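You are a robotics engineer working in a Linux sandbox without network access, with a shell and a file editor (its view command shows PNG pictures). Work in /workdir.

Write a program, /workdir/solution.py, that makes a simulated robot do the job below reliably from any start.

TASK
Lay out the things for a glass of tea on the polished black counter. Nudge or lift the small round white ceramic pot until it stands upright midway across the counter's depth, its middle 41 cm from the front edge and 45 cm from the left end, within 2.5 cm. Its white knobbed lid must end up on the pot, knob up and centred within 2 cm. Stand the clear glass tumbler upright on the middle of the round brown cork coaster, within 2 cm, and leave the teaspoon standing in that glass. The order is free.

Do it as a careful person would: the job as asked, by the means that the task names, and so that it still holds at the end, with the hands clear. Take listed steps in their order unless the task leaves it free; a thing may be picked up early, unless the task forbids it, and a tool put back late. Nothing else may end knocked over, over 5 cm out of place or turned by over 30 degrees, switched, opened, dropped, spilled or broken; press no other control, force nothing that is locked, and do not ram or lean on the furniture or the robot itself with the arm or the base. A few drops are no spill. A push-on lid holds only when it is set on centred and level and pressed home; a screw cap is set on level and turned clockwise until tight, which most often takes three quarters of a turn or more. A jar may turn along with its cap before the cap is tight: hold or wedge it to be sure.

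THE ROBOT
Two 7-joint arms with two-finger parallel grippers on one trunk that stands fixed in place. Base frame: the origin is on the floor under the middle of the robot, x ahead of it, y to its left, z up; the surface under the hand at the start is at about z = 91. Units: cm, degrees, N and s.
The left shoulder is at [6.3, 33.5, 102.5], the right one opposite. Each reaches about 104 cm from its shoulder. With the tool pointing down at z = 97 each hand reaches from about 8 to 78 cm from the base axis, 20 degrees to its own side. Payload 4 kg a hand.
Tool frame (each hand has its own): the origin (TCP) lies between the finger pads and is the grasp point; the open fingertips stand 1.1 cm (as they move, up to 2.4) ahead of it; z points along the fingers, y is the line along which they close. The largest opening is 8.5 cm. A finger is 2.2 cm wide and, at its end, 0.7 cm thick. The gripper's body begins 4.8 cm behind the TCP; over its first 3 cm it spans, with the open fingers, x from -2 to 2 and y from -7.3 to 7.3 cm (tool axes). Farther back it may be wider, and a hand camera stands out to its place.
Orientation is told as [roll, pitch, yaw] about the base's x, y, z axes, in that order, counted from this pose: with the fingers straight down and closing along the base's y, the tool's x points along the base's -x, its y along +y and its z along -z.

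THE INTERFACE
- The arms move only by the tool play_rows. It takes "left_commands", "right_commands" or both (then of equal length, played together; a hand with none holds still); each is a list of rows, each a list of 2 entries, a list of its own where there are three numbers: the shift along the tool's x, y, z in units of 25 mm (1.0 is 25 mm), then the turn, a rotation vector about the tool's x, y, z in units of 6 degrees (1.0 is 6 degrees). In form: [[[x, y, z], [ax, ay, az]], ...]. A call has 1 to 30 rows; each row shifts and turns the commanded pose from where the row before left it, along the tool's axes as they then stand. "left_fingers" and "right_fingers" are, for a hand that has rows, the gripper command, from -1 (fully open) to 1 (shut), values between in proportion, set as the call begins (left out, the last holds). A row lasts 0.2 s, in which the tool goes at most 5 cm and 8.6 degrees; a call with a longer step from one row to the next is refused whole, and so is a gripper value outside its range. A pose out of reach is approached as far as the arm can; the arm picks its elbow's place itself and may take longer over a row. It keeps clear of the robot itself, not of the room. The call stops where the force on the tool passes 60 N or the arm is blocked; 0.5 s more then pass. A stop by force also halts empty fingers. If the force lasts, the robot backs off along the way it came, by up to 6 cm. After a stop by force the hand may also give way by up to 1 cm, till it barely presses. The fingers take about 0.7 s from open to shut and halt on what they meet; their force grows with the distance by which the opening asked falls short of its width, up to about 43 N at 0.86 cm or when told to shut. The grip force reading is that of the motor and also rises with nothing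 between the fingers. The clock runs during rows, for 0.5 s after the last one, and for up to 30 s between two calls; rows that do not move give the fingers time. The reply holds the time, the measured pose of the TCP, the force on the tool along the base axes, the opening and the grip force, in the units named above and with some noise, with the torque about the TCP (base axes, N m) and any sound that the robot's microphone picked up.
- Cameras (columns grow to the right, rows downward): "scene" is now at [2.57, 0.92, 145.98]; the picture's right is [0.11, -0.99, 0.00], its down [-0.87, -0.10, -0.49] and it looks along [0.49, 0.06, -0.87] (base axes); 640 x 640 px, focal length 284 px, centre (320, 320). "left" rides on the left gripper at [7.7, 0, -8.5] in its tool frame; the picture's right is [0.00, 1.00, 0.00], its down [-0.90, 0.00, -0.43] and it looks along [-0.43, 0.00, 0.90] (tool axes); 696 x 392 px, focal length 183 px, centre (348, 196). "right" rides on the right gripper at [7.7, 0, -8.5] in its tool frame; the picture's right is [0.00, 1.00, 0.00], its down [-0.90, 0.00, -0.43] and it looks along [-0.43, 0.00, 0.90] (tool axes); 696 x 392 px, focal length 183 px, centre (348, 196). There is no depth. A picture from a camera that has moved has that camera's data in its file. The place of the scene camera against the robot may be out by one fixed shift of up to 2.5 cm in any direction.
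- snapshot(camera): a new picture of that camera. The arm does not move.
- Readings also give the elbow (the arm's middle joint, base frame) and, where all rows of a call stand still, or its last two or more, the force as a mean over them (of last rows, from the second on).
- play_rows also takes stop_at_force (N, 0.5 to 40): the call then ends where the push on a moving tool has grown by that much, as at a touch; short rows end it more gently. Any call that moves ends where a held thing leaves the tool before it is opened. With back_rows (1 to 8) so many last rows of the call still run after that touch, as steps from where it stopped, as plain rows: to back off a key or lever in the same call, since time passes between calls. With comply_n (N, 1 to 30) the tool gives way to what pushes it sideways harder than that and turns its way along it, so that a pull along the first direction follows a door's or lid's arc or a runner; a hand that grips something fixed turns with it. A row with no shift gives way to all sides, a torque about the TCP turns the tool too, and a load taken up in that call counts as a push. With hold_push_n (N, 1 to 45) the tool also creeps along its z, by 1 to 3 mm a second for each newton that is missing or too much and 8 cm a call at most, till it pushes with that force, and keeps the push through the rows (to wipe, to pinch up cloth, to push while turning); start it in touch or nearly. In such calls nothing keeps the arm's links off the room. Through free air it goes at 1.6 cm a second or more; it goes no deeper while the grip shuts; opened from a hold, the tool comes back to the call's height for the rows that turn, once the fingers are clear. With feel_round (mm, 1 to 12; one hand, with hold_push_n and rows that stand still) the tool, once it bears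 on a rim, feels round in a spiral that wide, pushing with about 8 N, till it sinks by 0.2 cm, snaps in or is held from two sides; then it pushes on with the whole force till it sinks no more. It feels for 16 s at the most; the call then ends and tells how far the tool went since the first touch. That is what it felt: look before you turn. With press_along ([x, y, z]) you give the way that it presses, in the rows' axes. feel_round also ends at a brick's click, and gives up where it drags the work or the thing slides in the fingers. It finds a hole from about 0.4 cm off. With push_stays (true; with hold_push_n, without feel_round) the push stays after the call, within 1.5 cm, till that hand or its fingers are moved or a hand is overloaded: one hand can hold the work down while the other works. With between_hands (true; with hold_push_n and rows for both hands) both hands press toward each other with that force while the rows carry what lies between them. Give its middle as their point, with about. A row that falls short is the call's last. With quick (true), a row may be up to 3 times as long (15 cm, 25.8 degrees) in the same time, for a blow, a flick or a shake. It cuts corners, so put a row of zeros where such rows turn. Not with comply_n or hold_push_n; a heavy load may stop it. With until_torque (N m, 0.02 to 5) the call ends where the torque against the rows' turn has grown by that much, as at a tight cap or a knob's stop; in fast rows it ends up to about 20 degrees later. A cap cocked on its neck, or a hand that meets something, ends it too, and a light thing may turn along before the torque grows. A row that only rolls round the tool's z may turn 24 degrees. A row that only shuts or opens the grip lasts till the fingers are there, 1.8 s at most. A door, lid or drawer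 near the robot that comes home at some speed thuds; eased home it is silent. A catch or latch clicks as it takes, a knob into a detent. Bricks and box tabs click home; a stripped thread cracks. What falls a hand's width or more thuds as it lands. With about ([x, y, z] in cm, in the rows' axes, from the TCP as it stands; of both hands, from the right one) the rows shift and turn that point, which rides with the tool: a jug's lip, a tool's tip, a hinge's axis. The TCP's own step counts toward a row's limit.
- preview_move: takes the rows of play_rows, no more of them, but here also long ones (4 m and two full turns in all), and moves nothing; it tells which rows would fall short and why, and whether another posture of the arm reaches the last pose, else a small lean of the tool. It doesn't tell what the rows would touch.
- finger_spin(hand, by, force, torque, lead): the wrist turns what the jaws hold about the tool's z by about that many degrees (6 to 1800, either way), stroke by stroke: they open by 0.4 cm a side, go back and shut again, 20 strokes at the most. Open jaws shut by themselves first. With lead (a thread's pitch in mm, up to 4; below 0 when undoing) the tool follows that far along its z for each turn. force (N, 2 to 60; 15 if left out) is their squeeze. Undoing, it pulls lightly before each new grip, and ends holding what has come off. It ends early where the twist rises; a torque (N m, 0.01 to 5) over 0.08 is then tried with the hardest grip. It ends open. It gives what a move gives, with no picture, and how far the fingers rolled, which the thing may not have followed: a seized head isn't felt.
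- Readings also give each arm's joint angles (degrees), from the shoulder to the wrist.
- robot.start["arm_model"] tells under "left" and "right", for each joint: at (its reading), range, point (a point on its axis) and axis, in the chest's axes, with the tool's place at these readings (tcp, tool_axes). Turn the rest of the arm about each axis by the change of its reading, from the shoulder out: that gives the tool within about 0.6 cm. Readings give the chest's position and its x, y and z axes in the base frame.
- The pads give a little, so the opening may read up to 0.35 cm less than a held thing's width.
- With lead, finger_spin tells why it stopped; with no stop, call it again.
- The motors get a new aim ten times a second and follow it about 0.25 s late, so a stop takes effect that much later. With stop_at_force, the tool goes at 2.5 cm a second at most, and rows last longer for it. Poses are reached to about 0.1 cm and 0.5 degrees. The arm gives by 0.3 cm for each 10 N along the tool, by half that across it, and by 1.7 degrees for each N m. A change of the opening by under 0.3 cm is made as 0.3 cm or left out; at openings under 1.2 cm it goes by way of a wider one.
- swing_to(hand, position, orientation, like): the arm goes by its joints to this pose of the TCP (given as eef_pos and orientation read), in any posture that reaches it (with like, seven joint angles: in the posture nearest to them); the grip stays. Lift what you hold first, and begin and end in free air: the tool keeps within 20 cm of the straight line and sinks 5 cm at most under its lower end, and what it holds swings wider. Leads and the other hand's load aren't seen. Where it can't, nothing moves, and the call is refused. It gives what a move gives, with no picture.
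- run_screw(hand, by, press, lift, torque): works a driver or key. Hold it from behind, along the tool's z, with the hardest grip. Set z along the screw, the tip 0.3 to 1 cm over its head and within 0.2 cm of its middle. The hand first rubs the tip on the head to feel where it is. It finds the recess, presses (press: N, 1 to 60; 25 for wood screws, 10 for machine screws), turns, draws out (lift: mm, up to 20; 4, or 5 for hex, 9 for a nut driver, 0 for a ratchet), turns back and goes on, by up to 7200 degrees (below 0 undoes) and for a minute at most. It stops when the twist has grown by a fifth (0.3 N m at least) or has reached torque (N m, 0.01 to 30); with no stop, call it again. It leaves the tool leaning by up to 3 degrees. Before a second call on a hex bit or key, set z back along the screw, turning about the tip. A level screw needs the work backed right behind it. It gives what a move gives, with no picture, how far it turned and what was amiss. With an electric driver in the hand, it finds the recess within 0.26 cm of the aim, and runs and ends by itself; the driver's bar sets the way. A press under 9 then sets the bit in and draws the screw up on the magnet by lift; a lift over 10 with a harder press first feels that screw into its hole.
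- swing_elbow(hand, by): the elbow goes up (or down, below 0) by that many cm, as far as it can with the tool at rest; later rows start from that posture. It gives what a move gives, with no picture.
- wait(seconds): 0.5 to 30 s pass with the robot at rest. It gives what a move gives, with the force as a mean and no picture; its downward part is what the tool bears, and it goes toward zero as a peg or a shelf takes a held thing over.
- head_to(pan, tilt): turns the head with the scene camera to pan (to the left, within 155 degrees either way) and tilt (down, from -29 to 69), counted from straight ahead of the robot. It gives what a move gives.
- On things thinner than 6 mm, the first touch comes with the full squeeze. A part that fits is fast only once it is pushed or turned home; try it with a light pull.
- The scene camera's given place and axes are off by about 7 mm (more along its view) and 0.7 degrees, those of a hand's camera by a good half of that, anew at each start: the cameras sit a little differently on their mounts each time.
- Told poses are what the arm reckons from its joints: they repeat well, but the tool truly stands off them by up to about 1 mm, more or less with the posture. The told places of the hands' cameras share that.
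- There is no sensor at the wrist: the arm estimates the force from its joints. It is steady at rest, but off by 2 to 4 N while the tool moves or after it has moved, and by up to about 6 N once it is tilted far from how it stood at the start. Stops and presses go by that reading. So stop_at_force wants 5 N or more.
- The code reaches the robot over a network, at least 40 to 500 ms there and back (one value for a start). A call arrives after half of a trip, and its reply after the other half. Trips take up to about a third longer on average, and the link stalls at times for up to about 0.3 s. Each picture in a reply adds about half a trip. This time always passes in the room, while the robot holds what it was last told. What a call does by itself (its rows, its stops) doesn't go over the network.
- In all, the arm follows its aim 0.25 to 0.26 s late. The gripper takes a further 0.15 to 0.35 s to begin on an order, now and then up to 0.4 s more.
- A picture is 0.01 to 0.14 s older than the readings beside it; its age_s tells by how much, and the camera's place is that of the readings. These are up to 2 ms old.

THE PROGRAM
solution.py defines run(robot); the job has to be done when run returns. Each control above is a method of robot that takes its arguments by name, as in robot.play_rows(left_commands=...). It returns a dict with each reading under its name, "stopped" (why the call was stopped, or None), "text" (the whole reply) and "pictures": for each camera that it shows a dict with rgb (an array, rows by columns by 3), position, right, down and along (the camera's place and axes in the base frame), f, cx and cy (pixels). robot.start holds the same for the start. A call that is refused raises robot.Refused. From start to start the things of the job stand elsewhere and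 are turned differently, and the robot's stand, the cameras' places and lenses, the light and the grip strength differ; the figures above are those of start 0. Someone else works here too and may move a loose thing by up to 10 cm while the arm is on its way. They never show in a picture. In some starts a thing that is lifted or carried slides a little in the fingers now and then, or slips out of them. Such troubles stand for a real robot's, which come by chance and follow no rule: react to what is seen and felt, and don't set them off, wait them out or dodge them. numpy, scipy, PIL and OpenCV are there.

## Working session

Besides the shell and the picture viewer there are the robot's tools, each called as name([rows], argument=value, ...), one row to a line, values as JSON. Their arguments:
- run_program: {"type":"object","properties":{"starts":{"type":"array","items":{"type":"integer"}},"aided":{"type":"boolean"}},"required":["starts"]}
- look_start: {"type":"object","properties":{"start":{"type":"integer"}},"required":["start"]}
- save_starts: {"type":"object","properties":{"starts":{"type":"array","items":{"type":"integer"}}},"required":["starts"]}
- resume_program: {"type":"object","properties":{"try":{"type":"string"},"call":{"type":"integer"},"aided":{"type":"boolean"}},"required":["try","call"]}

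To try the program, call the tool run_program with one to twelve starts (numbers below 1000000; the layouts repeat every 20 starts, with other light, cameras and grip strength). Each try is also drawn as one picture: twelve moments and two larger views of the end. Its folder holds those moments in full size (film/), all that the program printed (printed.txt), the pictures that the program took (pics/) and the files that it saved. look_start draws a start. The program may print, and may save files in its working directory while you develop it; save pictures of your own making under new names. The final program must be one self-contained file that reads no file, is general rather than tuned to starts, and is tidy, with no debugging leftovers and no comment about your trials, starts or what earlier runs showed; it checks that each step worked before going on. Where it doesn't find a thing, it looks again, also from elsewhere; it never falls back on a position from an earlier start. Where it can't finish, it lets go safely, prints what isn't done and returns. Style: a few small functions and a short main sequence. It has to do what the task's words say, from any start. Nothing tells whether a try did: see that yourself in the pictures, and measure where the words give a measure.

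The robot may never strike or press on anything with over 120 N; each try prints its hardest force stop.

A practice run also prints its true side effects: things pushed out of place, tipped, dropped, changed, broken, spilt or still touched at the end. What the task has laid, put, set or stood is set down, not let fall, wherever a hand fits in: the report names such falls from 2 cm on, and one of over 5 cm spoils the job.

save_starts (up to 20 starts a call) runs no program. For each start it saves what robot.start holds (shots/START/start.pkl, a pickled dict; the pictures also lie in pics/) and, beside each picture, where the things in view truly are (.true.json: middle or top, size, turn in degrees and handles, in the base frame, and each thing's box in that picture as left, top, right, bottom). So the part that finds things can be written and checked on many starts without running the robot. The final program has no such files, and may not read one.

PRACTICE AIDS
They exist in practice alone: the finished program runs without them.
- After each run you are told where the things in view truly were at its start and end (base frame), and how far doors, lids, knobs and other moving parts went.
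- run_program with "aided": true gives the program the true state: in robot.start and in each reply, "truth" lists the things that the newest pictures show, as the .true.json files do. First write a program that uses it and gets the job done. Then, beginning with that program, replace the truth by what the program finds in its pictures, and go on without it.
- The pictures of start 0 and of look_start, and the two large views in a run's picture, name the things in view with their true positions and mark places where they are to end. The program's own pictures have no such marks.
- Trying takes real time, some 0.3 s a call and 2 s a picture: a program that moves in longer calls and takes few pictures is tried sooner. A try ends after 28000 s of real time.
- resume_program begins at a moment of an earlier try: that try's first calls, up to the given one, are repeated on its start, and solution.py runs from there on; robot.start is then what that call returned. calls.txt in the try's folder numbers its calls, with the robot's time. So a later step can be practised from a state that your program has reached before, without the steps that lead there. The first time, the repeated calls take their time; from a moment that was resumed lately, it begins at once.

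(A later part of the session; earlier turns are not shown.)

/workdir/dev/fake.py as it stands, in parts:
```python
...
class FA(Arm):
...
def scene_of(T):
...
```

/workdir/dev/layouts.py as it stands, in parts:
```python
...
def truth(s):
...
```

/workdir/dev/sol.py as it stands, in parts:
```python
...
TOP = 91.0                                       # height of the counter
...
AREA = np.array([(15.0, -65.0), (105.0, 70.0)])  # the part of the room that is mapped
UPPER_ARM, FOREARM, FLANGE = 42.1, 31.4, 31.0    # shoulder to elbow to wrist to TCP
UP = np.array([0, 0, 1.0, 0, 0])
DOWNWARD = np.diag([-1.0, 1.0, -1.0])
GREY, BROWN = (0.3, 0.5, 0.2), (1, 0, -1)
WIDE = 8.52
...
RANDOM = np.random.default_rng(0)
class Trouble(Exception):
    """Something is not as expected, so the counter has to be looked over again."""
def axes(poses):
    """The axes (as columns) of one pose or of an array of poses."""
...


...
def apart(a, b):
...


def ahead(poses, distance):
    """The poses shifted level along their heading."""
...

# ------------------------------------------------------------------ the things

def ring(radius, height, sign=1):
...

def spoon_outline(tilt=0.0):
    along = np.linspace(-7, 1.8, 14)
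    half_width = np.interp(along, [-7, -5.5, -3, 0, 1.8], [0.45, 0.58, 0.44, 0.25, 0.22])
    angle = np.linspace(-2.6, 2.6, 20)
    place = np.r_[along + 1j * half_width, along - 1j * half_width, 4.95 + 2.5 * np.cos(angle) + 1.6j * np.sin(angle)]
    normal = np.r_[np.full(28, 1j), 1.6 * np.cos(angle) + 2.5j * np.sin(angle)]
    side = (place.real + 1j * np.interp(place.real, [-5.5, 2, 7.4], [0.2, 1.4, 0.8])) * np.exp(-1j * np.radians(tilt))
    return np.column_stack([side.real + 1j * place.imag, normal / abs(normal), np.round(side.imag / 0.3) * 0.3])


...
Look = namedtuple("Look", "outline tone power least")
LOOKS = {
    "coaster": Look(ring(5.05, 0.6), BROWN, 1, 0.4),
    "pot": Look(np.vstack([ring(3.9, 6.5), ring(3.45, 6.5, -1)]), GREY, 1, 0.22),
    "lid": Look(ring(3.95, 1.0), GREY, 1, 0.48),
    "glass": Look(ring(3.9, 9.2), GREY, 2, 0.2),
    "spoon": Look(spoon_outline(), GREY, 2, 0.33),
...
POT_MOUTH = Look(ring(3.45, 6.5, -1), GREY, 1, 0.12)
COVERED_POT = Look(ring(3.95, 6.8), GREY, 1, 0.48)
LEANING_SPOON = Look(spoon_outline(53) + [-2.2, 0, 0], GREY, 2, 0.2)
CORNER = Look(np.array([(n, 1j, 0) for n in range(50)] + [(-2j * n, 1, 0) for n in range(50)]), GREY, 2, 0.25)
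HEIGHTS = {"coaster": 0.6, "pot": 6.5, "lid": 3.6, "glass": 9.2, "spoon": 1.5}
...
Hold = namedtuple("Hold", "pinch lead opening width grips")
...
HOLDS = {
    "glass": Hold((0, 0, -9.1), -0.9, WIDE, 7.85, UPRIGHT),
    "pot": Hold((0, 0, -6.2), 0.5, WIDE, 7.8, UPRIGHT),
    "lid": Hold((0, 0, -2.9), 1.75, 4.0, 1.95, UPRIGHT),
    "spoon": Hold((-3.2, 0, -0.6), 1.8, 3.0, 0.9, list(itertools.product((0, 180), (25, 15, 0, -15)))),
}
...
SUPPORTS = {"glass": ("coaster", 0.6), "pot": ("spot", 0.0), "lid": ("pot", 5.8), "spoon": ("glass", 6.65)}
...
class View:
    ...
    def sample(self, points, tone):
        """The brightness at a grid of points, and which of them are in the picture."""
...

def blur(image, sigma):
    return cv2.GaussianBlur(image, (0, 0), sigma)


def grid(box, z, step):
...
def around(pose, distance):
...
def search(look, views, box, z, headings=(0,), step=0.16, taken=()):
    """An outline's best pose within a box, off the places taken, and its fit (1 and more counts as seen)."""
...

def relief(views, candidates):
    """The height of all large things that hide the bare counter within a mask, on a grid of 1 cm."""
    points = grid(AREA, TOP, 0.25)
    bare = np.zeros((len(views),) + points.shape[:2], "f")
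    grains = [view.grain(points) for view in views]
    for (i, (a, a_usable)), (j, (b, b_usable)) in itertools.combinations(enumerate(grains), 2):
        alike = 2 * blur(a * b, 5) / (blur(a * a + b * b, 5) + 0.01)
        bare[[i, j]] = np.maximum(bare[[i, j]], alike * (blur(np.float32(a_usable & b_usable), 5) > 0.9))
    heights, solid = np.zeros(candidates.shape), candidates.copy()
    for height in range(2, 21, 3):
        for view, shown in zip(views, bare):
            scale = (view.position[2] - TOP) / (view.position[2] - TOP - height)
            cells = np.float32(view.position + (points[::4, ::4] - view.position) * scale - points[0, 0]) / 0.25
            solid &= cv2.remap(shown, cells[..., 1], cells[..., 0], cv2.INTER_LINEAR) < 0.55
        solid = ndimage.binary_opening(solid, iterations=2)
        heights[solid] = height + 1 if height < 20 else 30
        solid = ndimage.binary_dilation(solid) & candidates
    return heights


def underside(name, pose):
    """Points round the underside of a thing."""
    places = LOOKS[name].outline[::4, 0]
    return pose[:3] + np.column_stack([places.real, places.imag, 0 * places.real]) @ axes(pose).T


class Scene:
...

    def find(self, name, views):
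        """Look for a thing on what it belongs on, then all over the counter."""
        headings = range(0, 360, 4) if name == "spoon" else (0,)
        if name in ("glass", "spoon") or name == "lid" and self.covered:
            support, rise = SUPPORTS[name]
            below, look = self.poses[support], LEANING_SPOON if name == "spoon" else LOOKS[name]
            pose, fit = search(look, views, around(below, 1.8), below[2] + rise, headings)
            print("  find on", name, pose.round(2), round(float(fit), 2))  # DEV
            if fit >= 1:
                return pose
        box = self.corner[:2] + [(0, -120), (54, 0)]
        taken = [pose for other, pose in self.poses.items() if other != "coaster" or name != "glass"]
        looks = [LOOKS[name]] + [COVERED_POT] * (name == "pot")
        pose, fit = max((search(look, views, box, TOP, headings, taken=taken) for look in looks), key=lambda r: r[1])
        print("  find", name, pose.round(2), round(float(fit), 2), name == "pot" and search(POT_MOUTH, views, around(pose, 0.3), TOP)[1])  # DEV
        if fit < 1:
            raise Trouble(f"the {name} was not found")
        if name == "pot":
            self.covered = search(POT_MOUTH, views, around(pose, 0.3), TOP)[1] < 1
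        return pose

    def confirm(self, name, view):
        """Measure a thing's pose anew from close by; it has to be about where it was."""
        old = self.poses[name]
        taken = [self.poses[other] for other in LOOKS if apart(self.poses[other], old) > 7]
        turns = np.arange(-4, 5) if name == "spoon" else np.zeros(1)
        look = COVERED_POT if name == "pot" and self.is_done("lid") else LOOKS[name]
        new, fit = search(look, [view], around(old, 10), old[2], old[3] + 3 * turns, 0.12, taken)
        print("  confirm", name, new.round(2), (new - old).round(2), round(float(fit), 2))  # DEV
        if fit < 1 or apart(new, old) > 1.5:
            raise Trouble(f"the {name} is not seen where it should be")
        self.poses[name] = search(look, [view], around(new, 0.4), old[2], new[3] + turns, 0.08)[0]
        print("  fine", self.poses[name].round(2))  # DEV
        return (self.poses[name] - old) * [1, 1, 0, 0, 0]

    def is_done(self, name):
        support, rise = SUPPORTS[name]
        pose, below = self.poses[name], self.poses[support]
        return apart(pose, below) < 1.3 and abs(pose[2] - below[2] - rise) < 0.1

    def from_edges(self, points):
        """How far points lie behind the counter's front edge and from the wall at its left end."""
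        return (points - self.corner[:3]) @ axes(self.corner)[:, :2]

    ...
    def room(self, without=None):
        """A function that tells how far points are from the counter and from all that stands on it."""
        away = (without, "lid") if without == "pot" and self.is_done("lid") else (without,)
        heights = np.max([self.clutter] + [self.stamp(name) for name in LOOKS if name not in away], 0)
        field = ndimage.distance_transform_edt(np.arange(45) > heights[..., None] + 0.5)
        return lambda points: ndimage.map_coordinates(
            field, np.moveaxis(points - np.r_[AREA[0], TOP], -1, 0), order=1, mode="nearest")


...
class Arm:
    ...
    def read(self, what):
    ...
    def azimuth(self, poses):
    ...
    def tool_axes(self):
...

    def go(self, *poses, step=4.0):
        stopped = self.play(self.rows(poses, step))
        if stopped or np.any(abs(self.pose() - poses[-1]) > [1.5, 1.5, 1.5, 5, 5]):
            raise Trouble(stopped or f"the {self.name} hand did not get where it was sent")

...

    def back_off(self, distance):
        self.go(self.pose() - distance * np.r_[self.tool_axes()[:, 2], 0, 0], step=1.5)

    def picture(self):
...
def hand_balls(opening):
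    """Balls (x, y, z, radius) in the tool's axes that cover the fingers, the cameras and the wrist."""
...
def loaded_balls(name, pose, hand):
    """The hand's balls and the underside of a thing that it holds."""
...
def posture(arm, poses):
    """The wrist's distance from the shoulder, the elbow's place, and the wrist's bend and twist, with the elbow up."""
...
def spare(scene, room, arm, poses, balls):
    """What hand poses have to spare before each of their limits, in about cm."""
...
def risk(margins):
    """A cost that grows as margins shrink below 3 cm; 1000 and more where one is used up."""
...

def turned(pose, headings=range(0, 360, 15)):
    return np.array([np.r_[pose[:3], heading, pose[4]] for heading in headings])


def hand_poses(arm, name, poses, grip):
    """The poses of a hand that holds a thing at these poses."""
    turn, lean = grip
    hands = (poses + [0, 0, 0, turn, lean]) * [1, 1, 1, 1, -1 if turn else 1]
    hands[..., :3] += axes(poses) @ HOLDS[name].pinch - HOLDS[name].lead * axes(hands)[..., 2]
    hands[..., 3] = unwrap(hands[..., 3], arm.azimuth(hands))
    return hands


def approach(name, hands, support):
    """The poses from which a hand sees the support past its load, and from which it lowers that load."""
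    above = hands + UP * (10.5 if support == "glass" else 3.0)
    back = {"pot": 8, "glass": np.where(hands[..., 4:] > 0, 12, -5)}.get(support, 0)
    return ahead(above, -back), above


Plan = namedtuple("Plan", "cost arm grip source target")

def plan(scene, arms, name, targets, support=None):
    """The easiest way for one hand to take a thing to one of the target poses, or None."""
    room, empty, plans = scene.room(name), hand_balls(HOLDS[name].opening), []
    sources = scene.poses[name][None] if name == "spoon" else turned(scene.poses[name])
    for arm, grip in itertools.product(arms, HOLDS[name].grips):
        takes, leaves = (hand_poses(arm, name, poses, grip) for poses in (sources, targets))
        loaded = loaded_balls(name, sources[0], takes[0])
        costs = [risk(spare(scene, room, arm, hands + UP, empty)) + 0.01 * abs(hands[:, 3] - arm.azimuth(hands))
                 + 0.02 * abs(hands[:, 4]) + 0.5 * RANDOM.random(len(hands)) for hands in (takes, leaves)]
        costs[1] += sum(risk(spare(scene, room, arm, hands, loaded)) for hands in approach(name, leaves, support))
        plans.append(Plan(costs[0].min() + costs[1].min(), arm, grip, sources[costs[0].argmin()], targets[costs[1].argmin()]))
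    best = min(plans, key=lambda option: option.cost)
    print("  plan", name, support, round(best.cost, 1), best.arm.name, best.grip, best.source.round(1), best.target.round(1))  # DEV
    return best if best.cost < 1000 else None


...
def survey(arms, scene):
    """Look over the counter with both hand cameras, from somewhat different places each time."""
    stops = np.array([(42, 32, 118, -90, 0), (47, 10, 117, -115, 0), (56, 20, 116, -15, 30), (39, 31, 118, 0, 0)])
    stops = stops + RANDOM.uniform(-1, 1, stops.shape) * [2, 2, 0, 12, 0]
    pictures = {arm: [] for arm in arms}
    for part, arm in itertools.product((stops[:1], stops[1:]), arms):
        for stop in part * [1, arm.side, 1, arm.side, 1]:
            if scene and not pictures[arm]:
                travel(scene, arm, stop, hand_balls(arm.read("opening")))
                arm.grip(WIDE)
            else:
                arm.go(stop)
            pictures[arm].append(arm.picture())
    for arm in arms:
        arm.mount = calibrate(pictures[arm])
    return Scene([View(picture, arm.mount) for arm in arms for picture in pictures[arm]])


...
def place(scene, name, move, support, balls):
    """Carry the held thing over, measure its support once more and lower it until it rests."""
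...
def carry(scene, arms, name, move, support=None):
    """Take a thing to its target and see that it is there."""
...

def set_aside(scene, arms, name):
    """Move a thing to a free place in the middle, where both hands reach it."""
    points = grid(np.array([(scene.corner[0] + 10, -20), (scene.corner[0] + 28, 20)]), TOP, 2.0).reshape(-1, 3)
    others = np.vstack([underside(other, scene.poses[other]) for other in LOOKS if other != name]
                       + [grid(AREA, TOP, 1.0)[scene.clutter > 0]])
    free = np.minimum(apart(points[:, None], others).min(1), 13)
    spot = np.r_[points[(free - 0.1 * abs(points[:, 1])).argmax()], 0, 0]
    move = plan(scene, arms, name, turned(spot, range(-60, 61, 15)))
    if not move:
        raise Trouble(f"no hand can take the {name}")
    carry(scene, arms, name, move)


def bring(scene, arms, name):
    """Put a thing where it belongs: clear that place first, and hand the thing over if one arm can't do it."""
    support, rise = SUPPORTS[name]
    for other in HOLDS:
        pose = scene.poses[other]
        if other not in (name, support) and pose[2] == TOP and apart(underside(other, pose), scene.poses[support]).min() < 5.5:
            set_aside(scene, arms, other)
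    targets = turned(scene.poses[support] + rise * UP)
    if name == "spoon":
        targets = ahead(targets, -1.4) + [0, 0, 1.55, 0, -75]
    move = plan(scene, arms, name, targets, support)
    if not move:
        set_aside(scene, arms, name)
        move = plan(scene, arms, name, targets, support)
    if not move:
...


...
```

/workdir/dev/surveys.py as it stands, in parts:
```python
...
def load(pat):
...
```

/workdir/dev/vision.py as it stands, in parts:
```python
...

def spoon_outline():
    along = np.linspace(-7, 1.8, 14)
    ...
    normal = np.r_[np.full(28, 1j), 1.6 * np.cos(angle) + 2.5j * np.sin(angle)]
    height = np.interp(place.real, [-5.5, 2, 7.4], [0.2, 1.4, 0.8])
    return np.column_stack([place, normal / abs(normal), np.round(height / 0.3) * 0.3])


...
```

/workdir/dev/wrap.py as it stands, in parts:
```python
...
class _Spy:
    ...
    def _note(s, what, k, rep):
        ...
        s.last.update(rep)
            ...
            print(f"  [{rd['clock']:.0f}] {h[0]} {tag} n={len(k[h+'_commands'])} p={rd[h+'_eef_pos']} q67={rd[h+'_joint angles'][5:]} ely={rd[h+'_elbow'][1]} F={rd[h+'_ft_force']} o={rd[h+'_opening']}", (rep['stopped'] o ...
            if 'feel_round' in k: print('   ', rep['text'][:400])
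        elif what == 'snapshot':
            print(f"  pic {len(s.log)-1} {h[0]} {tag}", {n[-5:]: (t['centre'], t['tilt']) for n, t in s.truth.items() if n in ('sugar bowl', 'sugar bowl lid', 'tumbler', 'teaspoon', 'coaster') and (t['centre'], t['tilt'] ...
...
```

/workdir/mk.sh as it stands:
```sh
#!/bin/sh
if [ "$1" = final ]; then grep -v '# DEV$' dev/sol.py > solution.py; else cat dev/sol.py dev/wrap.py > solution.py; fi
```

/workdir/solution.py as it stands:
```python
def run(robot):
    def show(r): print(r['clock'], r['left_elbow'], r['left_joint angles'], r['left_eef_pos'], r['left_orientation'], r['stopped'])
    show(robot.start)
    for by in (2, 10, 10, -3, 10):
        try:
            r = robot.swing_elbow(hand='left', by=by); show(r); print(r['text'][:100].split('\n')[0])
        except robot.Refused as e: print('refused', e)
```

```bash
cd /workdir; cp dev/sol.py dev/sol_010.py; python3 - <<'E'
import re
s=open('dev/sol.py').read()
def rep(a,b):
    global s
    assert s.count(a)==1,(s.count(a),a)
    s=s.replace(a,b)
# --- things
rep('''def spoon_outline(tilt=0.0):''','''def spoon_outline():''')
rep('''    side = (place.real + 1j * np.interp(place.real, [-5.5, 2, 7.4], [0.2, 1.4, 0.8])) * np.exp(-1j * np.radians(tilt))
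    return np.column_stack([side.real + 1j * place.imag, normal / abs(normal), np.round(side.imag / 0.3) * 0.3])
''','''    height = np.interp(place.real, [-5.5, 2, 7.4], [0.2, 1.4, 0.8])
    return np.column_stack([place, normal / abs(normal), np.round(height / 0.3) * 0.3])
''')
rep('''LEANING_SPOON = Look(spoon_outline(53) + [-2.2, 0, 0], GREY, 2, 0.2)
''','')
rep('GREY, BROWN = (0.3, 0.5, 0.2), (1, 0, -1)','GREY, BROWN, BLUE = (0.3, 0.5, 0.2), (1, 0, -1), (0, 0, 1)')
rep('Hold((-3.2, 0, -0.6), 1.8, 3.0, 0.9,','Hold((-3.2, 0, -0.6), 1.8, 3.0, 0.85,')
rep('''def blur(image, sigma):''','''def blur(image, sigma):''')
rep('''# ------------------------------------------------------------------ the things
''','''def backed(poses, distance):
    """The poses drawn back along the fingers."""
    return poses - distance * axes(poses)[..., 2] @ np.eye(3, 5)


def turned(pose, headings=range(0, 360, 15)):
    return np.array([np.r_[pose[:3], heading, pose[4]] for heading in headings])


# ------------------------------------------------------------------ the things
''')
rep('''def turned(pose, headings=range(0, 360, 15)):
    return np.array([np.r_[pose[:3], heading, pose[4]] for heading in headings])


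def hand_poses''','def hand_poses')
rep('''def relief(views''','''def leaning_spoon(views, glass):
    """The pose of a spoon that leans in the glass, and its fit: the handle is a bright line in three views."""
    poses, along = turned(glass + SUPPORTS["spoon"][1] * UP, range(0, 360, 2)), np.linspace(0, 6, 25)[:, None]
    points = (ahead(poses[:, None], -along) + (along - 0.6) * UP)[..., :3]
    lines = []
    for view in views:
        across = np.cross(points - view.position, np.gradient(points, axis=1))
        across *= 0.9 / np.linalg.norm(across, axis=-1, keepdims=True)
        (middle, seen), (left, _), (right, _) = (view.sample(points + n * across, BLUE) for n in (0, 1, -1))
        lines.append((seen * np.clip(middle - np.maximum(left, right), 0, 1)).mean(1))
    fits = np.sort(lines, 0)[-3:].mean(0) / 0.58
    return poses[fits.argmax()], fits.max()


def relief(views''')
a=s.index('    def find(self, name, views):'); b=s.index('    def confirm(self')
s=s[:a]+'''    def find(self, name, views):
        """Look for a thing all over the counter and on what it belongs on."""
        box = self.corner[:2] + [(0, -120), (54, 0)]
        headings = range(0, 360, 4) if name == "spoon" else (0,)
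        taken = [pose for other, pose in self.poses.items() if other != "coaster" or name != "glass"]
        options = [search(look, views, box, TOP, headings, taken=taken)
                   for look in [LOOKS[name]] + [COVERED_POT] * (name == "pot")]
        if name == "spoon":
            options.append(leaning_spoon(views, self.poses["glass"]))
        elif name == "glass" or name == "lid" and self.covered:
            below, rise = self.poses[SUPPORTS[name][0]], SUPPORTS[name][1]
            pose, fit = search(LOOKS[name], views, around(below, 2.5), below[2] + rise)
            options.append((pose, 1.25 * fit))
        pose, fit = max(options, key=lambda option: option[1])
        print("  find", name, pose.round(2), *(round(float(o[1]), 2) for o in options), *[round(float(search(POT_MOUTH, views, around(pose, 0.3), TOP)[1]), 2)] * (name == "pot"))  # DEV
        if fit < 1:
            raise Trouble(f"the {name} was not found")
        if name == "pot":
            self.covered = search(POT_MOUTH, views, around(pose, 0.3), TOP)[1] < 1
        return pose

'''+s[b:]
rep('apart(pose, below) < 1.3 and','apart(pose, below) < 1.6 and')
rep('''        away = (without, "lid") if without == "pot" and self.is_done("lid") else (without,)
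''','''        away = [without] + [name for name in HOLDS if SUPPORTS[name][0] == without and self.is_done(name)]
''')
rep('''    def from_edges(self, points):''','''    def turns(self, name):
        """A thing's pose with each heading along which a hand may take it."""
        if name == "glass" and self.is_done("spoon"):
            return turned(self.poses[name], self.poses["spoon"][3] + np.array([0, 180]))
        return self.poses[name][None] if name == "spoon" else turned(self.poses[name])

    def from_edges(self, points):''')
rep('''    sources = scene.poses[name][None] if name == "spoon" else turned(scene.poses[name])
''','''    sources = scene.turns(name)
''')
# --- arm
rep('''    def go(self, *poses, step=4.0):
''','''    def go(self, *poses, step=4.0):
        if self.side * (self.read("elbow")[1] - posture(self, self.pose())[1][1]) > 4:
            self.readings = self.robot.swing_elbow(hand=self.name, by=10)
''')
rep('< 0.55\n\n    def back_off','< 0.7\n\n    def back_off')
rep('''        self.go(self.pose() - distance * np.r_[self.tool_axes()[:, 2], 0, 0], step=1.5)''','''        self.go(backed(self.pose(), distance), step=1.5)''')
a=s.index('def approach('); b=s.index('Plan = namedtuple')
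s=s[:a]+'''def approach(hands, support):
    """The poses from which a hand sees the support past its load, and from which it lowers that load."""
    if support == "glass":
        return ahead(hands, -6) * [1, 1, 1, 1, 0] + [0, 0, 10, 0, 25], hands + 10 * UP
    return ahead(hands, -8 if support == "pot" else 0) + 3 * UP, hands + 3 * UP


'''+s[b:]
s=s.replace('approach(name, ','approach(')
rep('''        costs = [risk(spare(scene, room, arm, hands + UP, empty)) + 0.01 * abs(hands[:, 3] - arm.azimuth(hands))
                 + 0.02 * abs(hands[:, 4]) + 0.5 * RANDOM.random(len(hands)) for hands in (takes, leaves)]
''','''        costs = [risk(spare(scene, room, arm, np.array([hands + UP, backed(hands, 7)]), empty)).sum(0)
                 + abs(hands[:, 3] - arm.azimuth(hands)) / 100 + abs(hands[:, 4]) / 50 + RANDOM.random(len(hands)) / 2
                 for hands in (takes, leaves)]
''')
rep('''    stops = np.array([(42, 32, 118, -90, 0), (47, 10, 117, -115, 0), (56, 20, 116, -15, 30), (39, 31, 118, 0, 0)])
    stops = stops + RANDOM.uniform(-1, 1, stops.shape) * [2, 2, 0, 12, 0]
''','''    stops = STOPS + RANDOM.uniform(-1, 1, STOPS.shape) * [2, 2, 0, 12, 0]
''')
rep('''for stop in part * [1, arm.side, 1, arm.side, 1]:''','''for stop in part * [1, arm.side, 1, arm.side, 1] - [0, 4, 0, 0, 0]:''')
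rep('''UPPER_ARM, FOREARM''' + ''', FLANGE = 42.1''','''STOPS = np.array([(42, 30, 118, -90, 0), (47, 14, 117, -115, 0), (56, 22, 116, -15, 30), (41, 10, 118, 0, 15),
                  (39, 30, 118, 0, 0)])          # from where the left hand looks; the right mirrors it
UPPER_ARM, FOREARM, FLANGE = 42.1''')
rep('targets = ahead(targets, -1.4) + [0, 0, 1.55, 0, -75]','targets = ahead(targets, -1.1) + [0, 0, 2.3, 0, -75]')
open('dev/sol.py','w').write(s)
w=open('dev/wrap.py').read()
w=w.replace("            if 'feel_round' in k: print('   ', rep['text'][:400])\n","        elif what == 'swing_elbow': print('  swing', k['hand'], rep[k['hand'] + '_elbow'])\n")
open('dev/wrap.py','w').write(w)
E
cat dev/fake.py; export OMP_NUM_THREADS=1; time python3 dev/fake.py
```

```text
"""Offline planner test: a kinematic fake of Arm with true poses."""
import sys,io,contextlib; sys.path.insert(0,'/workdir/dev')
import sol; from sol import *
from layouts import truth
NAME={'pot':'sugar bowl','lid':'sugar bowl lid','glass':'tumbler','coaster':'coaster','spoon':'teaspoon'}
class FA(Arm):
    def __init__(s,name):
        class R: start={}
        Arm.__init__(s,R,name); s.p=np.array([38,31*s.side,118,0,0.]); s.o=8.52; s.path=[]
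    def pose(s): return s.p.copy()
    def tool_axes(s): return axes(s.p)
    def go(s,*poses,step=4): s.p=poses[-1].copy(); s.path+=list(poses)
    def feel(s,p): s.p=p.copy(); return .6
    def grip(s,o): s.o=o
    def read(s,w): return s.o
    def holds(s,n): return s.o==0
    def view(s): return None
def scene_of(T):
    sc=Scene.__new__(Scene); top=T['granite counter']['top']; sc.corner=np.array([top[0]-39,top[1]+94.5,91,0,0.])
    sc.poses={n:np.r_[T[NAME[n]]['centre'][:2],91,T[NAME[n]]['yaw'] if n=='spoon' else 0,0] for n in LOOKS}
    g=sc.corner+[41,-45,0,0,0]; sc.poses['spot']=g; P=grid(AREA,91,1.); H=np.zeros(P.shape[:2])
    if 'mortar' in T:
        d=apart(P,np.array(T['mortar']['centre'])); H=np.where(d<9,np.clip(24-2.2*d,6,21),0)
    for off,r in(((14,-23),8.5),((19.5,-42),8),((19,-52),3)): H[apart(P,g+np.r_[off,0,0,0])<r]=30
    H[P[...,0]>g[0]+24]=30
    sc.clutter=H; sc.confirm=lambda n,v:np.zeros(5); return sc
def trial(T,verbose=False):
    sc=scene_of(T); arms=[FA('left'),FA('right')]; out=io.StringIO(); err=None
    with contextlib.redirect_stdout(out):
        try:
            for n in HOLDS: bring(sc,arms,n)
            for a in arms: park(sc,a)
        except Trouble as e: err=e
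    L=out.getvalue().splitlines()
    if verbose: print('\n'.join(L))
    ways=[np.array(l[l.rindex('[')+1:-1].split(),float).min() for l in L if l.startswith('  way')]
    return err,[l for l in L if l.startswith('  plan')],ways
if __name__=='__main__':
  for s in map(int,sys.argv[1:]) if len(sys.argv)>1 else range(20):
    err,P,W=trial(truth(s),len(sys.argv)>1)
    print(s,err,' | '.join(' '.join(p.split('[')[0].split()[1:]) for p in P),np.round(min(W),1) if W else '')
0 None glass coaster 1.4 right (0, 0) | pot spot 5.4 left (0, 0) | lid pot 15.6 left (0, 10) | spoon glass 18.4 right (180, 25) 0.5
1 None glass coaster 1.3 right (0, 0) | pot spot 1.1 left (0, 10) | lid pot 14.3 left (0, 10) | spoon glass 23.4 left (180, 15) 0.5
2 no hand can bring the spoon to its place glass coaster 1.5 right (0, 10) | pot spot 1.2 left (0, 20) | lid pot 14.5 left (0, 20) | spoon glass 1048.6 left (180, 25) | spoon None 5.9 left (180, 0) | spoon glass 1046.3 left (180, 25) 1.0
3 None glass coaster 1.0 right (0, 0) | pot spot 0.6 left (0, 10) | lid pot 13.9 left (0, 10) | spoon glass 18.2 left (180, 25) 0.5
4 None glass coaster 1.1 right (0, 0) | pot spot 0.9 left (0, 10) | lid pot 14.0 left (0, 20) | spoon glass 2111.0 left (180, 15) | spoon None 6.6 left (0, 0) | spoon glass 18.0 right (180, 25) 0.5
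5 None glass coaster 1.5 right (0, 0) | pot spot 0.7 left (0, 10) | lid pot 14.1 left (0, 10) | spoon glass 17.1 left (180, 25) 0.5
6 None glass coaster 1.4 right (0, 0) | pot spot 0.9 left (0, 10) | lid pot 14.8 left (0, 20) | spoon glass 18.8 right (180, 25) 0.5
7 None glass coaster 1.2 right (0, 0) | pot spot 0.9 left (0, 10) | lid pot 14.0 left (0, 10) | spoon glass 1040.1 left (180, 15) | spoon None 7.3 left (180, 0) | spoon glass 17.7 left (180, 25) 0.5
8 None glass coaster 1.3 right (0, 0) | pot spot 0.2 left (0, 0) | lid pot 13.8 left (0, 10) | spoon glass 18.1 left (180, 15) 0.5
9 None glass coaster 1.5 right (0, 0) | pot spot 1.0 left (0, 10) | lid pot 14.9 left (0, 20) | spoon glass 1080.3 left (180, 25) | spoon None 5.6 left (0, 0) | spoon glass 18.3 right (180, 15) 0.5
10 None glass coaster 1.1 right (0, 0) | pot spot 1.1 left (0, 20) | lid pot 14.6 left (0, 20) | spoon glass 26.2 left (180, 15) 0.5
11 None glass coaster 1.3 right (0, 0) | pot spot 0.9 left (0, 10) | lid pot 15.1 left (0, 20) | spoon glass 19.7 left (180, 15) 0.5
12 None glass coaster 1.7 right (0, 10) | pot spot 1.8 left (0, 30) | lid pot 14.9 left (0, 30) | spoon glass 2280.3 left (180, 15) | spoon None 6.8 left (0, -15) | spoon glass 18.1 right (180, 25) 0.5
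13 None glass coaster 1.0 right (0, 0) | pot spot 3.9 right (0, 30) | lid pot 15.9 right (0, 30) | spoon glass 18.3 left (180, 15) 0.5
14 None glass coaster 2.4 right (0, 30) | pot spot 1.4 left (0, 20) | lid pot 14.4 left (0, 20) | spoon glass 2379.9 left (180, 15) | spoon None 6.0 left (0, 0) | spoon glass 18.2 right (180, 15) 0.5
15 None glass coaster 1.6 right (0, 0) | pot spot 1.2 left (0, 20) | lid pot 14.6 right (0, 30) | spoon glass 17.9 left (180, 15) 0.5
16 None glass coaster 1.2 right (0, 0) | pot spot 1.2 left (0, 20) | lid pot 14.4 left (0, 20) | spoon glass 1085.0 left (180, 25) | spoon None 5.6 left (0, 0) | spoon glass 18.2 right (180, 15) 0.5
17 None glass coaster 1.4 right (0, 0) | pot spot 0.7 left (0, 10) | lid pot 14.1 left (0, 20) | spoon glass 1055.4 left (180, 25) | spoon None 5.5 left (0, 0) | spoon glass 17.8 right (180, 15) 0.5
18 None glass coaster 1.4 right (0, 10) | pot spot 0.7 left (0, 10) | lid pot 14.2 left (0, 10) | spoon glass 2442.0 left (0, 15) | spoon None 5.0 left (0, 0) | spoon glass 17.9 right (180, 15) 0.5
19 None glass coaster 1.2 right (0, 0) | pot spot 0.9 left (0, 10) | lid pot 14.1 left (0, 10) | spoon glass 1064.7 left (180, 25) | spoon None 5.7 left (0, 0) | spoon glass 18.1 right (180, 15) 0.5
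real	0m59.042s
user	0m55.230s
sys	0m3.652s
```

```bash
cd /workdir; cat > dev/t_ins.py <<'E'
import sys; sys.path.insert(0,'/workdir/dev')
from fake import *
np.set_printoptions(linewidth=200,suppress=True)
for s in map(int,sys.argv[1:]):
    sc=scene_of(truth(s)); arms=[FA('left'),FA('right')]
    for n in('glass','pot','lid'): sc.poses[n]=sc.poses[SUPPORTS[n][0]]+SUPPORTS[n][1]*UP
    print(s,sc.poses['glass'])
    targets=ahead(turned(sc.poses['glass']+6.65*UP),-1.1)+[0,0,2.3,0,-75]; room=sc.room('spoon'); src=sc.poses['spoon']
    for arm in arms:
        for grip in HOLDS['spoon'].grips:
            L=hand_poses(arm,'spoon',targets,grip); lb=loaded_balls('spoon',src,hand_poses(arm,'spoon',src,grip)); e=hand_balls(3)
            M=np.array([spare(sc,room,arm,h,b) for h,b in[(L+UP,e),(backed(L,7),e)]+[(h,lb) for h in approach(L,'glass')]])
            i=M[...,:-1].min((0,2)).argmax()
            print(arm.name,grip,L[i].round(),[(int(m[:-1].argmin()),round(float(m[:-1].min()),1)) for m in M[:,i]], (M.min((0,2))>0).sum())
E
python3 dev/t_ins.py 2 14 12
```

```text
2 [ 66.6 -22.8  91.6   0.    0. ]
left (0, 25) [ 67. -23. 105.  45. -50.] [(0, -16.7), (0, -19.4), (0, -20.3), (0, -19.5)] 0
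left (0, 15) [ 67. -23. 105.  45. -60.] [(0, -16.7), (0, -19.4), (0, -20.2), (0, -19.0)] 0
left (0, 0) [ 67. -23. 104.  45. -75.] [(0, -16.5), (0, -19.3), (0, -19.9), (0, -18.0)] 0
left (0, -15) [ 67. -22. 104.  45. -90.] [(0, -16.3), (0, -19.2), (0, -19.7), (0, -17.0)] 0
left (180, 25) [ 67. -23. 105. -45.  50.] [(3, 2.7), (3, 2.4), (0, -2.2), (9, 2.6)] 0
left (180, 15) [ 66. -23. 105. -30.  60.] [(3, 0.8), (3, 1.0), (0, -2.5), (9, 2.6)] 0
left (180, 0) [ 66. -23. 104. -30.  75.] [(5, -0.8), (5, -0.8), (0, -2.1), (5, -0.8)] 0
left (180, -15) [ 66. -22. 104. -75.  90.] [(5, -4.5), (5, -4.5), (0, -4.5), (5, -4.5)] 0
right (0, 25) [ 67. -23. 105. -75. -50.] [(2, 0.3), (2, -3.1), (2, -3.0), (2, -3.0)] 0
right (0, 15) [ 67. -23. 105. -75. -60.] [(2, -0.2), (2, -3.2), (2, -2.9), (2, -2.8)] 0
right (0, 0) [ 67. -23. 104. -75. -75.] [(2, -1.0), (2, -3.2), (2, -2.8), (2, -2.2)] 0
right (0, -15) [ 66. -22. 104. 105. -90.] [(5, -4.5), (5, -4.5), (0, -3.5), (5, -4.5)] 0
right (180, 25) [ 67. -23. 105.  75.  50.] [(9, 3.4), (5, 5.5), (2, 3.6), (9, 2.6)] 8
right (180, 15) [ 66. -23. 105.  30.  60.] [(5, 3.0), (5, 3.0), (9, 9.5), (9, 2.6)] 9
right (180, 0) [ 66. -22. 104. -60.  75.] [(5, -0.8), (5, -0.8), (2, 2.7), (5, -0.8)] 0
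right (180, -15) [ 66. -22. 104. -75.  90.] [(5, -4.5), (5, -4.5), (2, -2.8), (5, -4.5)] 0
14 [ 77.4 -33.1  91.6   0.    0. ]
left (0, 25) [ 77. -33. 105.  45. -50.] [(0, -30.7), (0, -33.1), (0, -33.7), (0, -33.1)] 0
left (0, 15) [ 78. -33. 105.  45. -60.] [(0, -30.7), (0, -33.1), (0, -33.5), (0, -32.7)] 0
left (0, 0) [ 78. -33. 104.  45. -75.] [(0, -30.5), (0, -33.0), (0, -33.4), (0, -31.9)] 0
left (0, -15) [ 78. -33. 104.  45. -90.] [(0, -30.4), (0, -32.9), (0, -33.2), (0, -31.0)] 0
left (180, 25) [ 77. -33. 105. -45.  50.] [(0, -4.3), (0, -0.4), (0, -15.2), (0, -7.5)] 0
left (180, 15) [ 77. -33. 105. -45.  60.] [(0, 0.2), (3, 1.7), (0, -14.9), (0, -2.6)] 0
left (180, 0) [ 77. -33. 104. -45.  75.] [(3, -2.9), (4, -2.3), (0, -14.5), (3, -1.0)] 0
left (180, -15) [ 77. -33. 104. -45.  90.] [(5, -4.5), (5, -4.5), (0, -14.3), (5, -4.5)] 0
right (0, 25) [ 77. -33. 105.  90. -50.] [(0, -5.7), (0, -8.5), (0, -11.0), (0, -8.8)] 0
right (0, 15) [ 77. -33. 105.  90. -60.] [(0, -5.5), (0, -8.4), (0, -10.8), (0, -8.1)] 0
right (0, 0) [ 77. -33. 104.  90. -75.] [(0, -5.2), (0, -8.2), (0, -10.5), (0, -6.9)] 0
right (0, -15) [ 77. -33. 104.  90. -90.] [(0, -4.9), (0, -8.0), (0, -10.3), (0, -5.7)] 0
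right (180, 25) [ 77. -33. 105. -30.  50.] [(9, 3.4), (5, 5.5), (0, 4.3), (9, 2.6)] 6
right (180, 15) [ 77. -33. 105. -30.  60.] [(5, 3.0), (5, 3.0), (0, 4.6), (9, 2.6)] 6
right (180, 0) [ 77. -33. 104. -45.  75.] [(5, -0.8), (5, -0.8), (0, 1.8), (5, -0.8)] 0
right (180, -15) [ 77. -33. 104. -60.  90.] [(5, -4.5), (5, -4.5), (0, -1.9), (5, -4.5)] 0
12 [ 69.1 -13.4  91.6   0.    0. ]
left (0, 25) [  69.  -13.  105. -120.  -50.] [(0, -14.7), (0, -17.8), (0, -15.3), (0, -17.5)] 0
left (0, 15) [  69.  -14.  105. -120.  -60.] [(0, -14.9), (0, -18.1), (0, -15.2), (0, -17.2)] 0
left (0, 0) [  69.  -14.  104. -120.  -75.] [(0, -15.0), (0, -18.3), (0, -15.0), (0, -16.5)] 0
left (0, -15) [  69.  -14.  104. -120.  -90.] [(0, -14.9), (0, -18.3), (0, -14.7), (0, -15.5)] 0
left (180, 25) [ 69. -13. 105. -30.  50.] [(3, 1.8), (3, 2.0), (0, 1.1), (9, 2.6)] 2
left (180, 15) [ 69. -13. 105. -15.  60.] [(5, 3.0), (5, 3.0), (0, 0.0), (9, 2.6)] 1
left (180, 0) [ 69. -13. 104. -60.  75.] [(5, -0.8), (5, -0.8), (0, 0.2), (5, -0.8)] 0
left (180, -15) [ 69. -13. 104. -75.  90.] [(5, -4.5), (5, -4.5), (0, -2.3), (5, -4.5)] 0
right (0, 25) [ 69. -13. 105. 105. -50.] [(0, -1.9), (0, -5.1), (0, -6.0), (0, -5.2)] 0
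right (0, 15) [ 69. -13. 105. 105. -60.] [(0, -1.8), (0, -5.1), (0, -5.8), (0, -4.6)] 0
right (0, 0) [ 69. -13. 104. 105. -75.] [(0, -1.7), (0, -5.1), (0, -5.5), (0, -3.5)] 0
right (0, -15) [ 69. -13. 104. 105. -90.] [(5, -4.5), (8, -5.2), (0, -5.3), (5, -4.5)] 0
right (180, 25) [ 69. -13. 105. -30.  50.] [(9, 3.4), (5, 5.5), (0, 4.7), (9, 2.6)] 8
right (180, 15) [ 69. -13. 105. -30.  60.] [(5, 3.0), (5, 3.0), (0, 4.9), (9, 2.6)] 8
right (180, 0) [ 69. -13. 104. -45.  75.] [(5, -0.8), (5, -0.8), (0, 1.3), (5, -0.8)] 0
right (180, -15) [ 69. -13. 104. -60.  90.] [(5, -4.5), (5, -4.5), (0, -2.7), (5, -4.5)] 0
```

```bash
cd /workdir; python3 - <<'E'
s=open('dev/sol.py').read()
def rep(a,b):
    global s
    assert s.count(a)==1,(s.count(a),a)
    s=s.replace(a,b)
rep('return ahead(hands, -6) *','return ahead(hands, -12) *')
rep('itertools.product((0, 180), (25, 15, 0, -15))','itertools.product((180, 0), (25, 15, 0, -15))')
a=s.index('Plan = namedtuple'); b=s.index('    best = min(plans')
s=s[:a]+'''def strain(scene, room, arm, name, hands):
    """The cost of taking or leaving a thing with the hand at each of these poses, and of backing off from there."""
    margins = spare(scene, room, arm, np.array([hands + UP, backed(hands, 7)]), hand_balls(HOLDS[name].opening))
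    awkward = abs(hands[:, 3] - arm.azimuth(hands)) / 100 + abs(hands[:, 4]) / 50
    return risk(margins).sum(0) + awkward + RANDOM.random(len(hands)) / 2


Plan = namedtuple("Plan", "cost arm grip source target")


def plan(scene, arms, name, targets, support=None):
    """The easiest way for one hand to take a thing to one of the target poses, or None."""
    room, sources, plans = scene.room(name), scene.turns(name), []
    for arm, grip in itertools.product(arms, HOLDS[name].grips):
        takes, leaves = (hand_poses(arm, name, poses, grip) for poses in (sources, targets))
        taking, leaving = (strain(scene, room, arm, name, hands) for hands in (takes, leaves))
        balls = loaded_balls(name, sources[0], takes[0])
        leaving += sum(risk(spare(scene, room, arm, hands, balls)) for hands in approach(leaves, support))
        plans.append(Plan(taking.min() + leaving.min(), arm, grip, sources[taking.argmin()], targets[leaving.argmin()]))
'''+s[b:]
a=s.index('def set_aside('); b=s.index('def bring(')
s=s[:a]+'''def set_aside(scene, arms, name):
    """Move a thing to a free place from which the hand nearest to its goal can take it."""
    points = grid(np.array([(scene.corner[0] + 10, -20), (scene.corner[0] + 28, 20)]), TOP, 3.0).reshape(-1, 3)
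    others = np.vstack([underside(other, scene.poses[other]) for other in [*LOOKS, "spot"] if other != name]
                       + [grid(AREA, TOP, 1.0)[scene.clutter > 0]])
    spots = np.vstack([turned(np.r_[point, 0, 0]) for point in points])
    crowding = np.maximum(13 - apart(spots[:, None], others).min(1), 0) ** 2
    taker = min(arms, key=lambda arm: apart(arm.shoulder, scene.poses[SUPPORTS[name][0]]))
    costs = strain(scene, scene.room(name), taker, name, hand_poses(taker, name, spots, HOLDS[name].grips[0]))
    move = plan(scene, arms, name, spots[(costs + crowding).argsort()[:len(spots) // 10]])
    if not move:
        raise Trouble(f"no hand can take the {name}")
    carry(scene, arms, name, move)


'''+s[b:]
rep('''    places = LOOKS[name].outline[::4, 0]''','''    places = LOOKS["pot" if name == "spot" else name].outline[::4, 0]''')
open('dev/sol.py','w').write(s)
E
export OMP_NUM_THREADS=1; time python3 dev/fake.py; python3 dev/fake.py 2 12 14 18| grep 'plan spoon'
```

```text
0 None glass coaster 1.4 right (0, 0) | pot spot 5.4 left (0, 0) | lid pot 15.6 left (0, 10) | spoon glass 12.3 right (180, 15) 0.8
1 None glass coaster 1.3 right (0, 0) | pot spot 1.1 left (0, 10) | lid pot 14.3 left (0, 10) | spoon glass 15.1 left (180, 15) 1.0
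2 None glass coaster 1.5 right (0, 10) | pot spot 1.2 left (0, 20) | lid pot 14.5 left (0, 20) | spoon glass 14.2 left (180, 15) 1.0
3 None glass coaster 1.2 right (0, 0) | pot spot 0.9 left (0, 10) | lid pot 14.6 left (0, 20) | spoon glass 11.9 left (180, 25) 1.0
4 None glass coaster 1.3 right (0, 0) | pot spot 0.9 left (0, 10) | lid pot 15.3 left (0, 30) | spoon glass 2104.9 left (180, 15) | spoon None 6.4 left (0, -15) | spoon glass 11.7 right (180, 15) 1.0
5 None glass coaster 1.5 right (0, 0) | pot spot 1.0 left (0, 10) | lid pot 14.6 right (0, 30) | spoon glass 10.8 left (180, 15) 1.0
6 None glass coaster 1.4 right (0, 0) | pot spot 0.6 left (0, 10) | lid pot 14.2 left (0, 10) | spoon glass 12.0 left (180, 15) 1.0
7 None glass coaster 1.2 right (0, 0) | pot spot 0.9 left (0, 0) | lid pot 14.1 left (0, 10) | spoon glass 1034.0 left (180, 15) | spoon None 6.9 left (180, 0) | spoon glass 11.1 left (180, 15) 1.0
8 None glass coaster 1.2 right (0, 0) | pot spot 0.3 left (0, 0) | lid pot 14.0 left (0, 10) | spoon glass 12.1 left (180, 15) 1.0
9 None glass coaster 1.3 right (0, 0) | pot spot 0.6 left (0, 10) | lid pot 13.9 left (0, 10) | spoon glass 20.4 left (180, 25) 0.5
10 None glass coaster 1.0 right (0, 0) | pot spot 1.3 left (0, 20) | lid pot 14.5 left (0, 20) | spoon glass 19.9 left (180, 15) 1.0
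11 None glass coaster 1.1 right (0, 0) | pot spot 0.6 left (0, 10) | lid pot 14.0 left (0, 10) | spoon glass 11.2 left (180, 15) 1.0
12 None glass coaster 1.6 right (0, 10) | pot spot 1.6 left (0, 30) | lid pot 14.7 left (0, 30) | spoon glass 2265.2 left (180, 15) | spoon None 6.6 left (0, -15) | spoon glass 11.8 right (180, 15) 1.0
13 None glass coaster 1.2 right (0, 0) | pot spot 3.7 right (0, 30) | lid pot 15.9 right (0, 30) | spoon glass 12.1 left (180, 15) 0.8
14 None glass coaster 2.5 right (0, 30) | pot spot 1.0 left (0, 20) | lid pot 14.3 left (0, 20) | spoon glass 2212.0 left (180, 15) | spoon None 5.5 left (180, 0) | spoon glass 11.9 right (180, 15) 1.0
15 None glass coaster 1.3 right (0, 0) | pot spot 1.2 left (0, 20) | lid pot 14.7 left (0, 20) | spoon glass 11.9 left (180, 25) 1.0
16 None glass coaster 1.1 right (0, 0) | pot spot 1.3 left (0, 20) | lid pot 14.6 left (0, 20) | spoon glass 1021.4 left (180, 25) | spoon None 5.8 left (0, 0) | spoon glass 12.1 right (180, 15) 1.0
17 None glass coaster 1.4 right (0, 0) | pot spot 0.8 left (0, 10) | lid pot 14.0 left (0, 10) | spoon glass 13.1 left (180, 25) 1.0
18 None glass coaster 1.6 right (0, 0) | pot spot 0.8 left (0, 10) | lid pot 14.0 left (0, 10) | spoon glass 2123.4 left (180, 15) | spoon None 4.8 left (0, 0) | spoon glass 11.7 right (180, 15) 0.5
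19 None glass coaster 1.2 right (0, 0) | pot spot 0.6 left (0, 10) | lid pot 14.8 left (0, 20) | spoon glass 15.5 left (180, 25) 1.0
  plan spoon glass 14.1 left (180, 15) [  43.9   24.    91.  -165.     0. ] [ 67.1 -23.8 100.6 120.  -75. ]
  plan spoon glass 2265.2 left (180, 15) [ 41.6  43.6  91.  -90.    0. ] [ 70.2 -13.7 100.6 165.  -75. ]
  plan spoon None 6.6 left (0, -15) [ 41.6  43.6  91.  -90.    0. ] [ 48.  -2.  91. 300.   0.]
  plan spoon glass 12.0 right (180, 25) [ 48.  -2.  91. 300.   0.] [ 70.2 -13.7 100.6 165.  -75. ]
  plan spoon glass 2212.3 left (180, 15) [ 51.8  37.6  91.  107.    0. ] [ 78.2 -33.9 100.6 135.  -75. ]
  plan spoon None 5.4 left (180, 0) [ 51.8  37.6  91.  107.    0. ] [ 49.  -5.  91. 135.   0.]
  plan spoon glass 11.9 right (180, 15) [ 49.  -5.  91. 135.   0.] [ 78.4 -32.6 100.6 210.  -75. ]
  plan spoon glass 2123.7 left (180, 15) [40.7 36.4 91.   5.   0. ] [ 57.2 -33.8 100.6 105.  -75. ]
  plan spoon None 4.9 left (0, 0) [40.7 36.4 91.   5.   0. ] [ 44.  -5.  91. 315.   0.]
  plan spoon glass 12.1 right (180, 15) [ 44.  -5.  91. 315.   0.] [ 57.4 -33.7 100.6 120.  -75. ]
real	1m1.091s
user	0m57.736s
sys	0m3.105s
```

```bash
cd /workdir; cat > dev/sum.py <<'E'
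"""Summary of the logs of a batch."""
import sys,glob,re,pickle,numpy as np
for d in sorted(glob.glob(f'/workdir/runs/{sys.argv[1]}_start*'),key=lambda d:int(d.split('start')[1])):
    L=open(d+'/out.txt').read().splitlines(); f=lambda p:[l for l in L if l.startswith('  '+p)]
    el=max(float(re.search(r'ely=(\S+)',l)[1]) for l in L if 'ely=' in l)
    fit=lambda n,pre:[[float(x) for x in l.split(']')[-1].split()] for l in f(pre+' '+n)]
    names=('coaster','pot','lid','glass','spoon')
    print(d.split('/')[-1],'elbow',el,'swings',len(f('swing')),'short',*[float(l.split()[1]) for l in f('short')],'|',*[''.join(l.split('[')[0].split()[4:]) for l in f('plan spoon')])
    best=lambda n:min(max(v[:2]) for v in fit(n,'find'))
    print('    find',*[f"{n[0]}{best(n)}" for n in names if fit(n,'find')],'| spoon',*[f"{a}/{b}" for a,b in fit('spoon','find')][-3:],'| conf',*[f"{n[0]}{min(fit(n,'confirm'))[0]}" for n in names if fit(n,'confirm')])
E
./mk.sh
```

```text
(no output)
```

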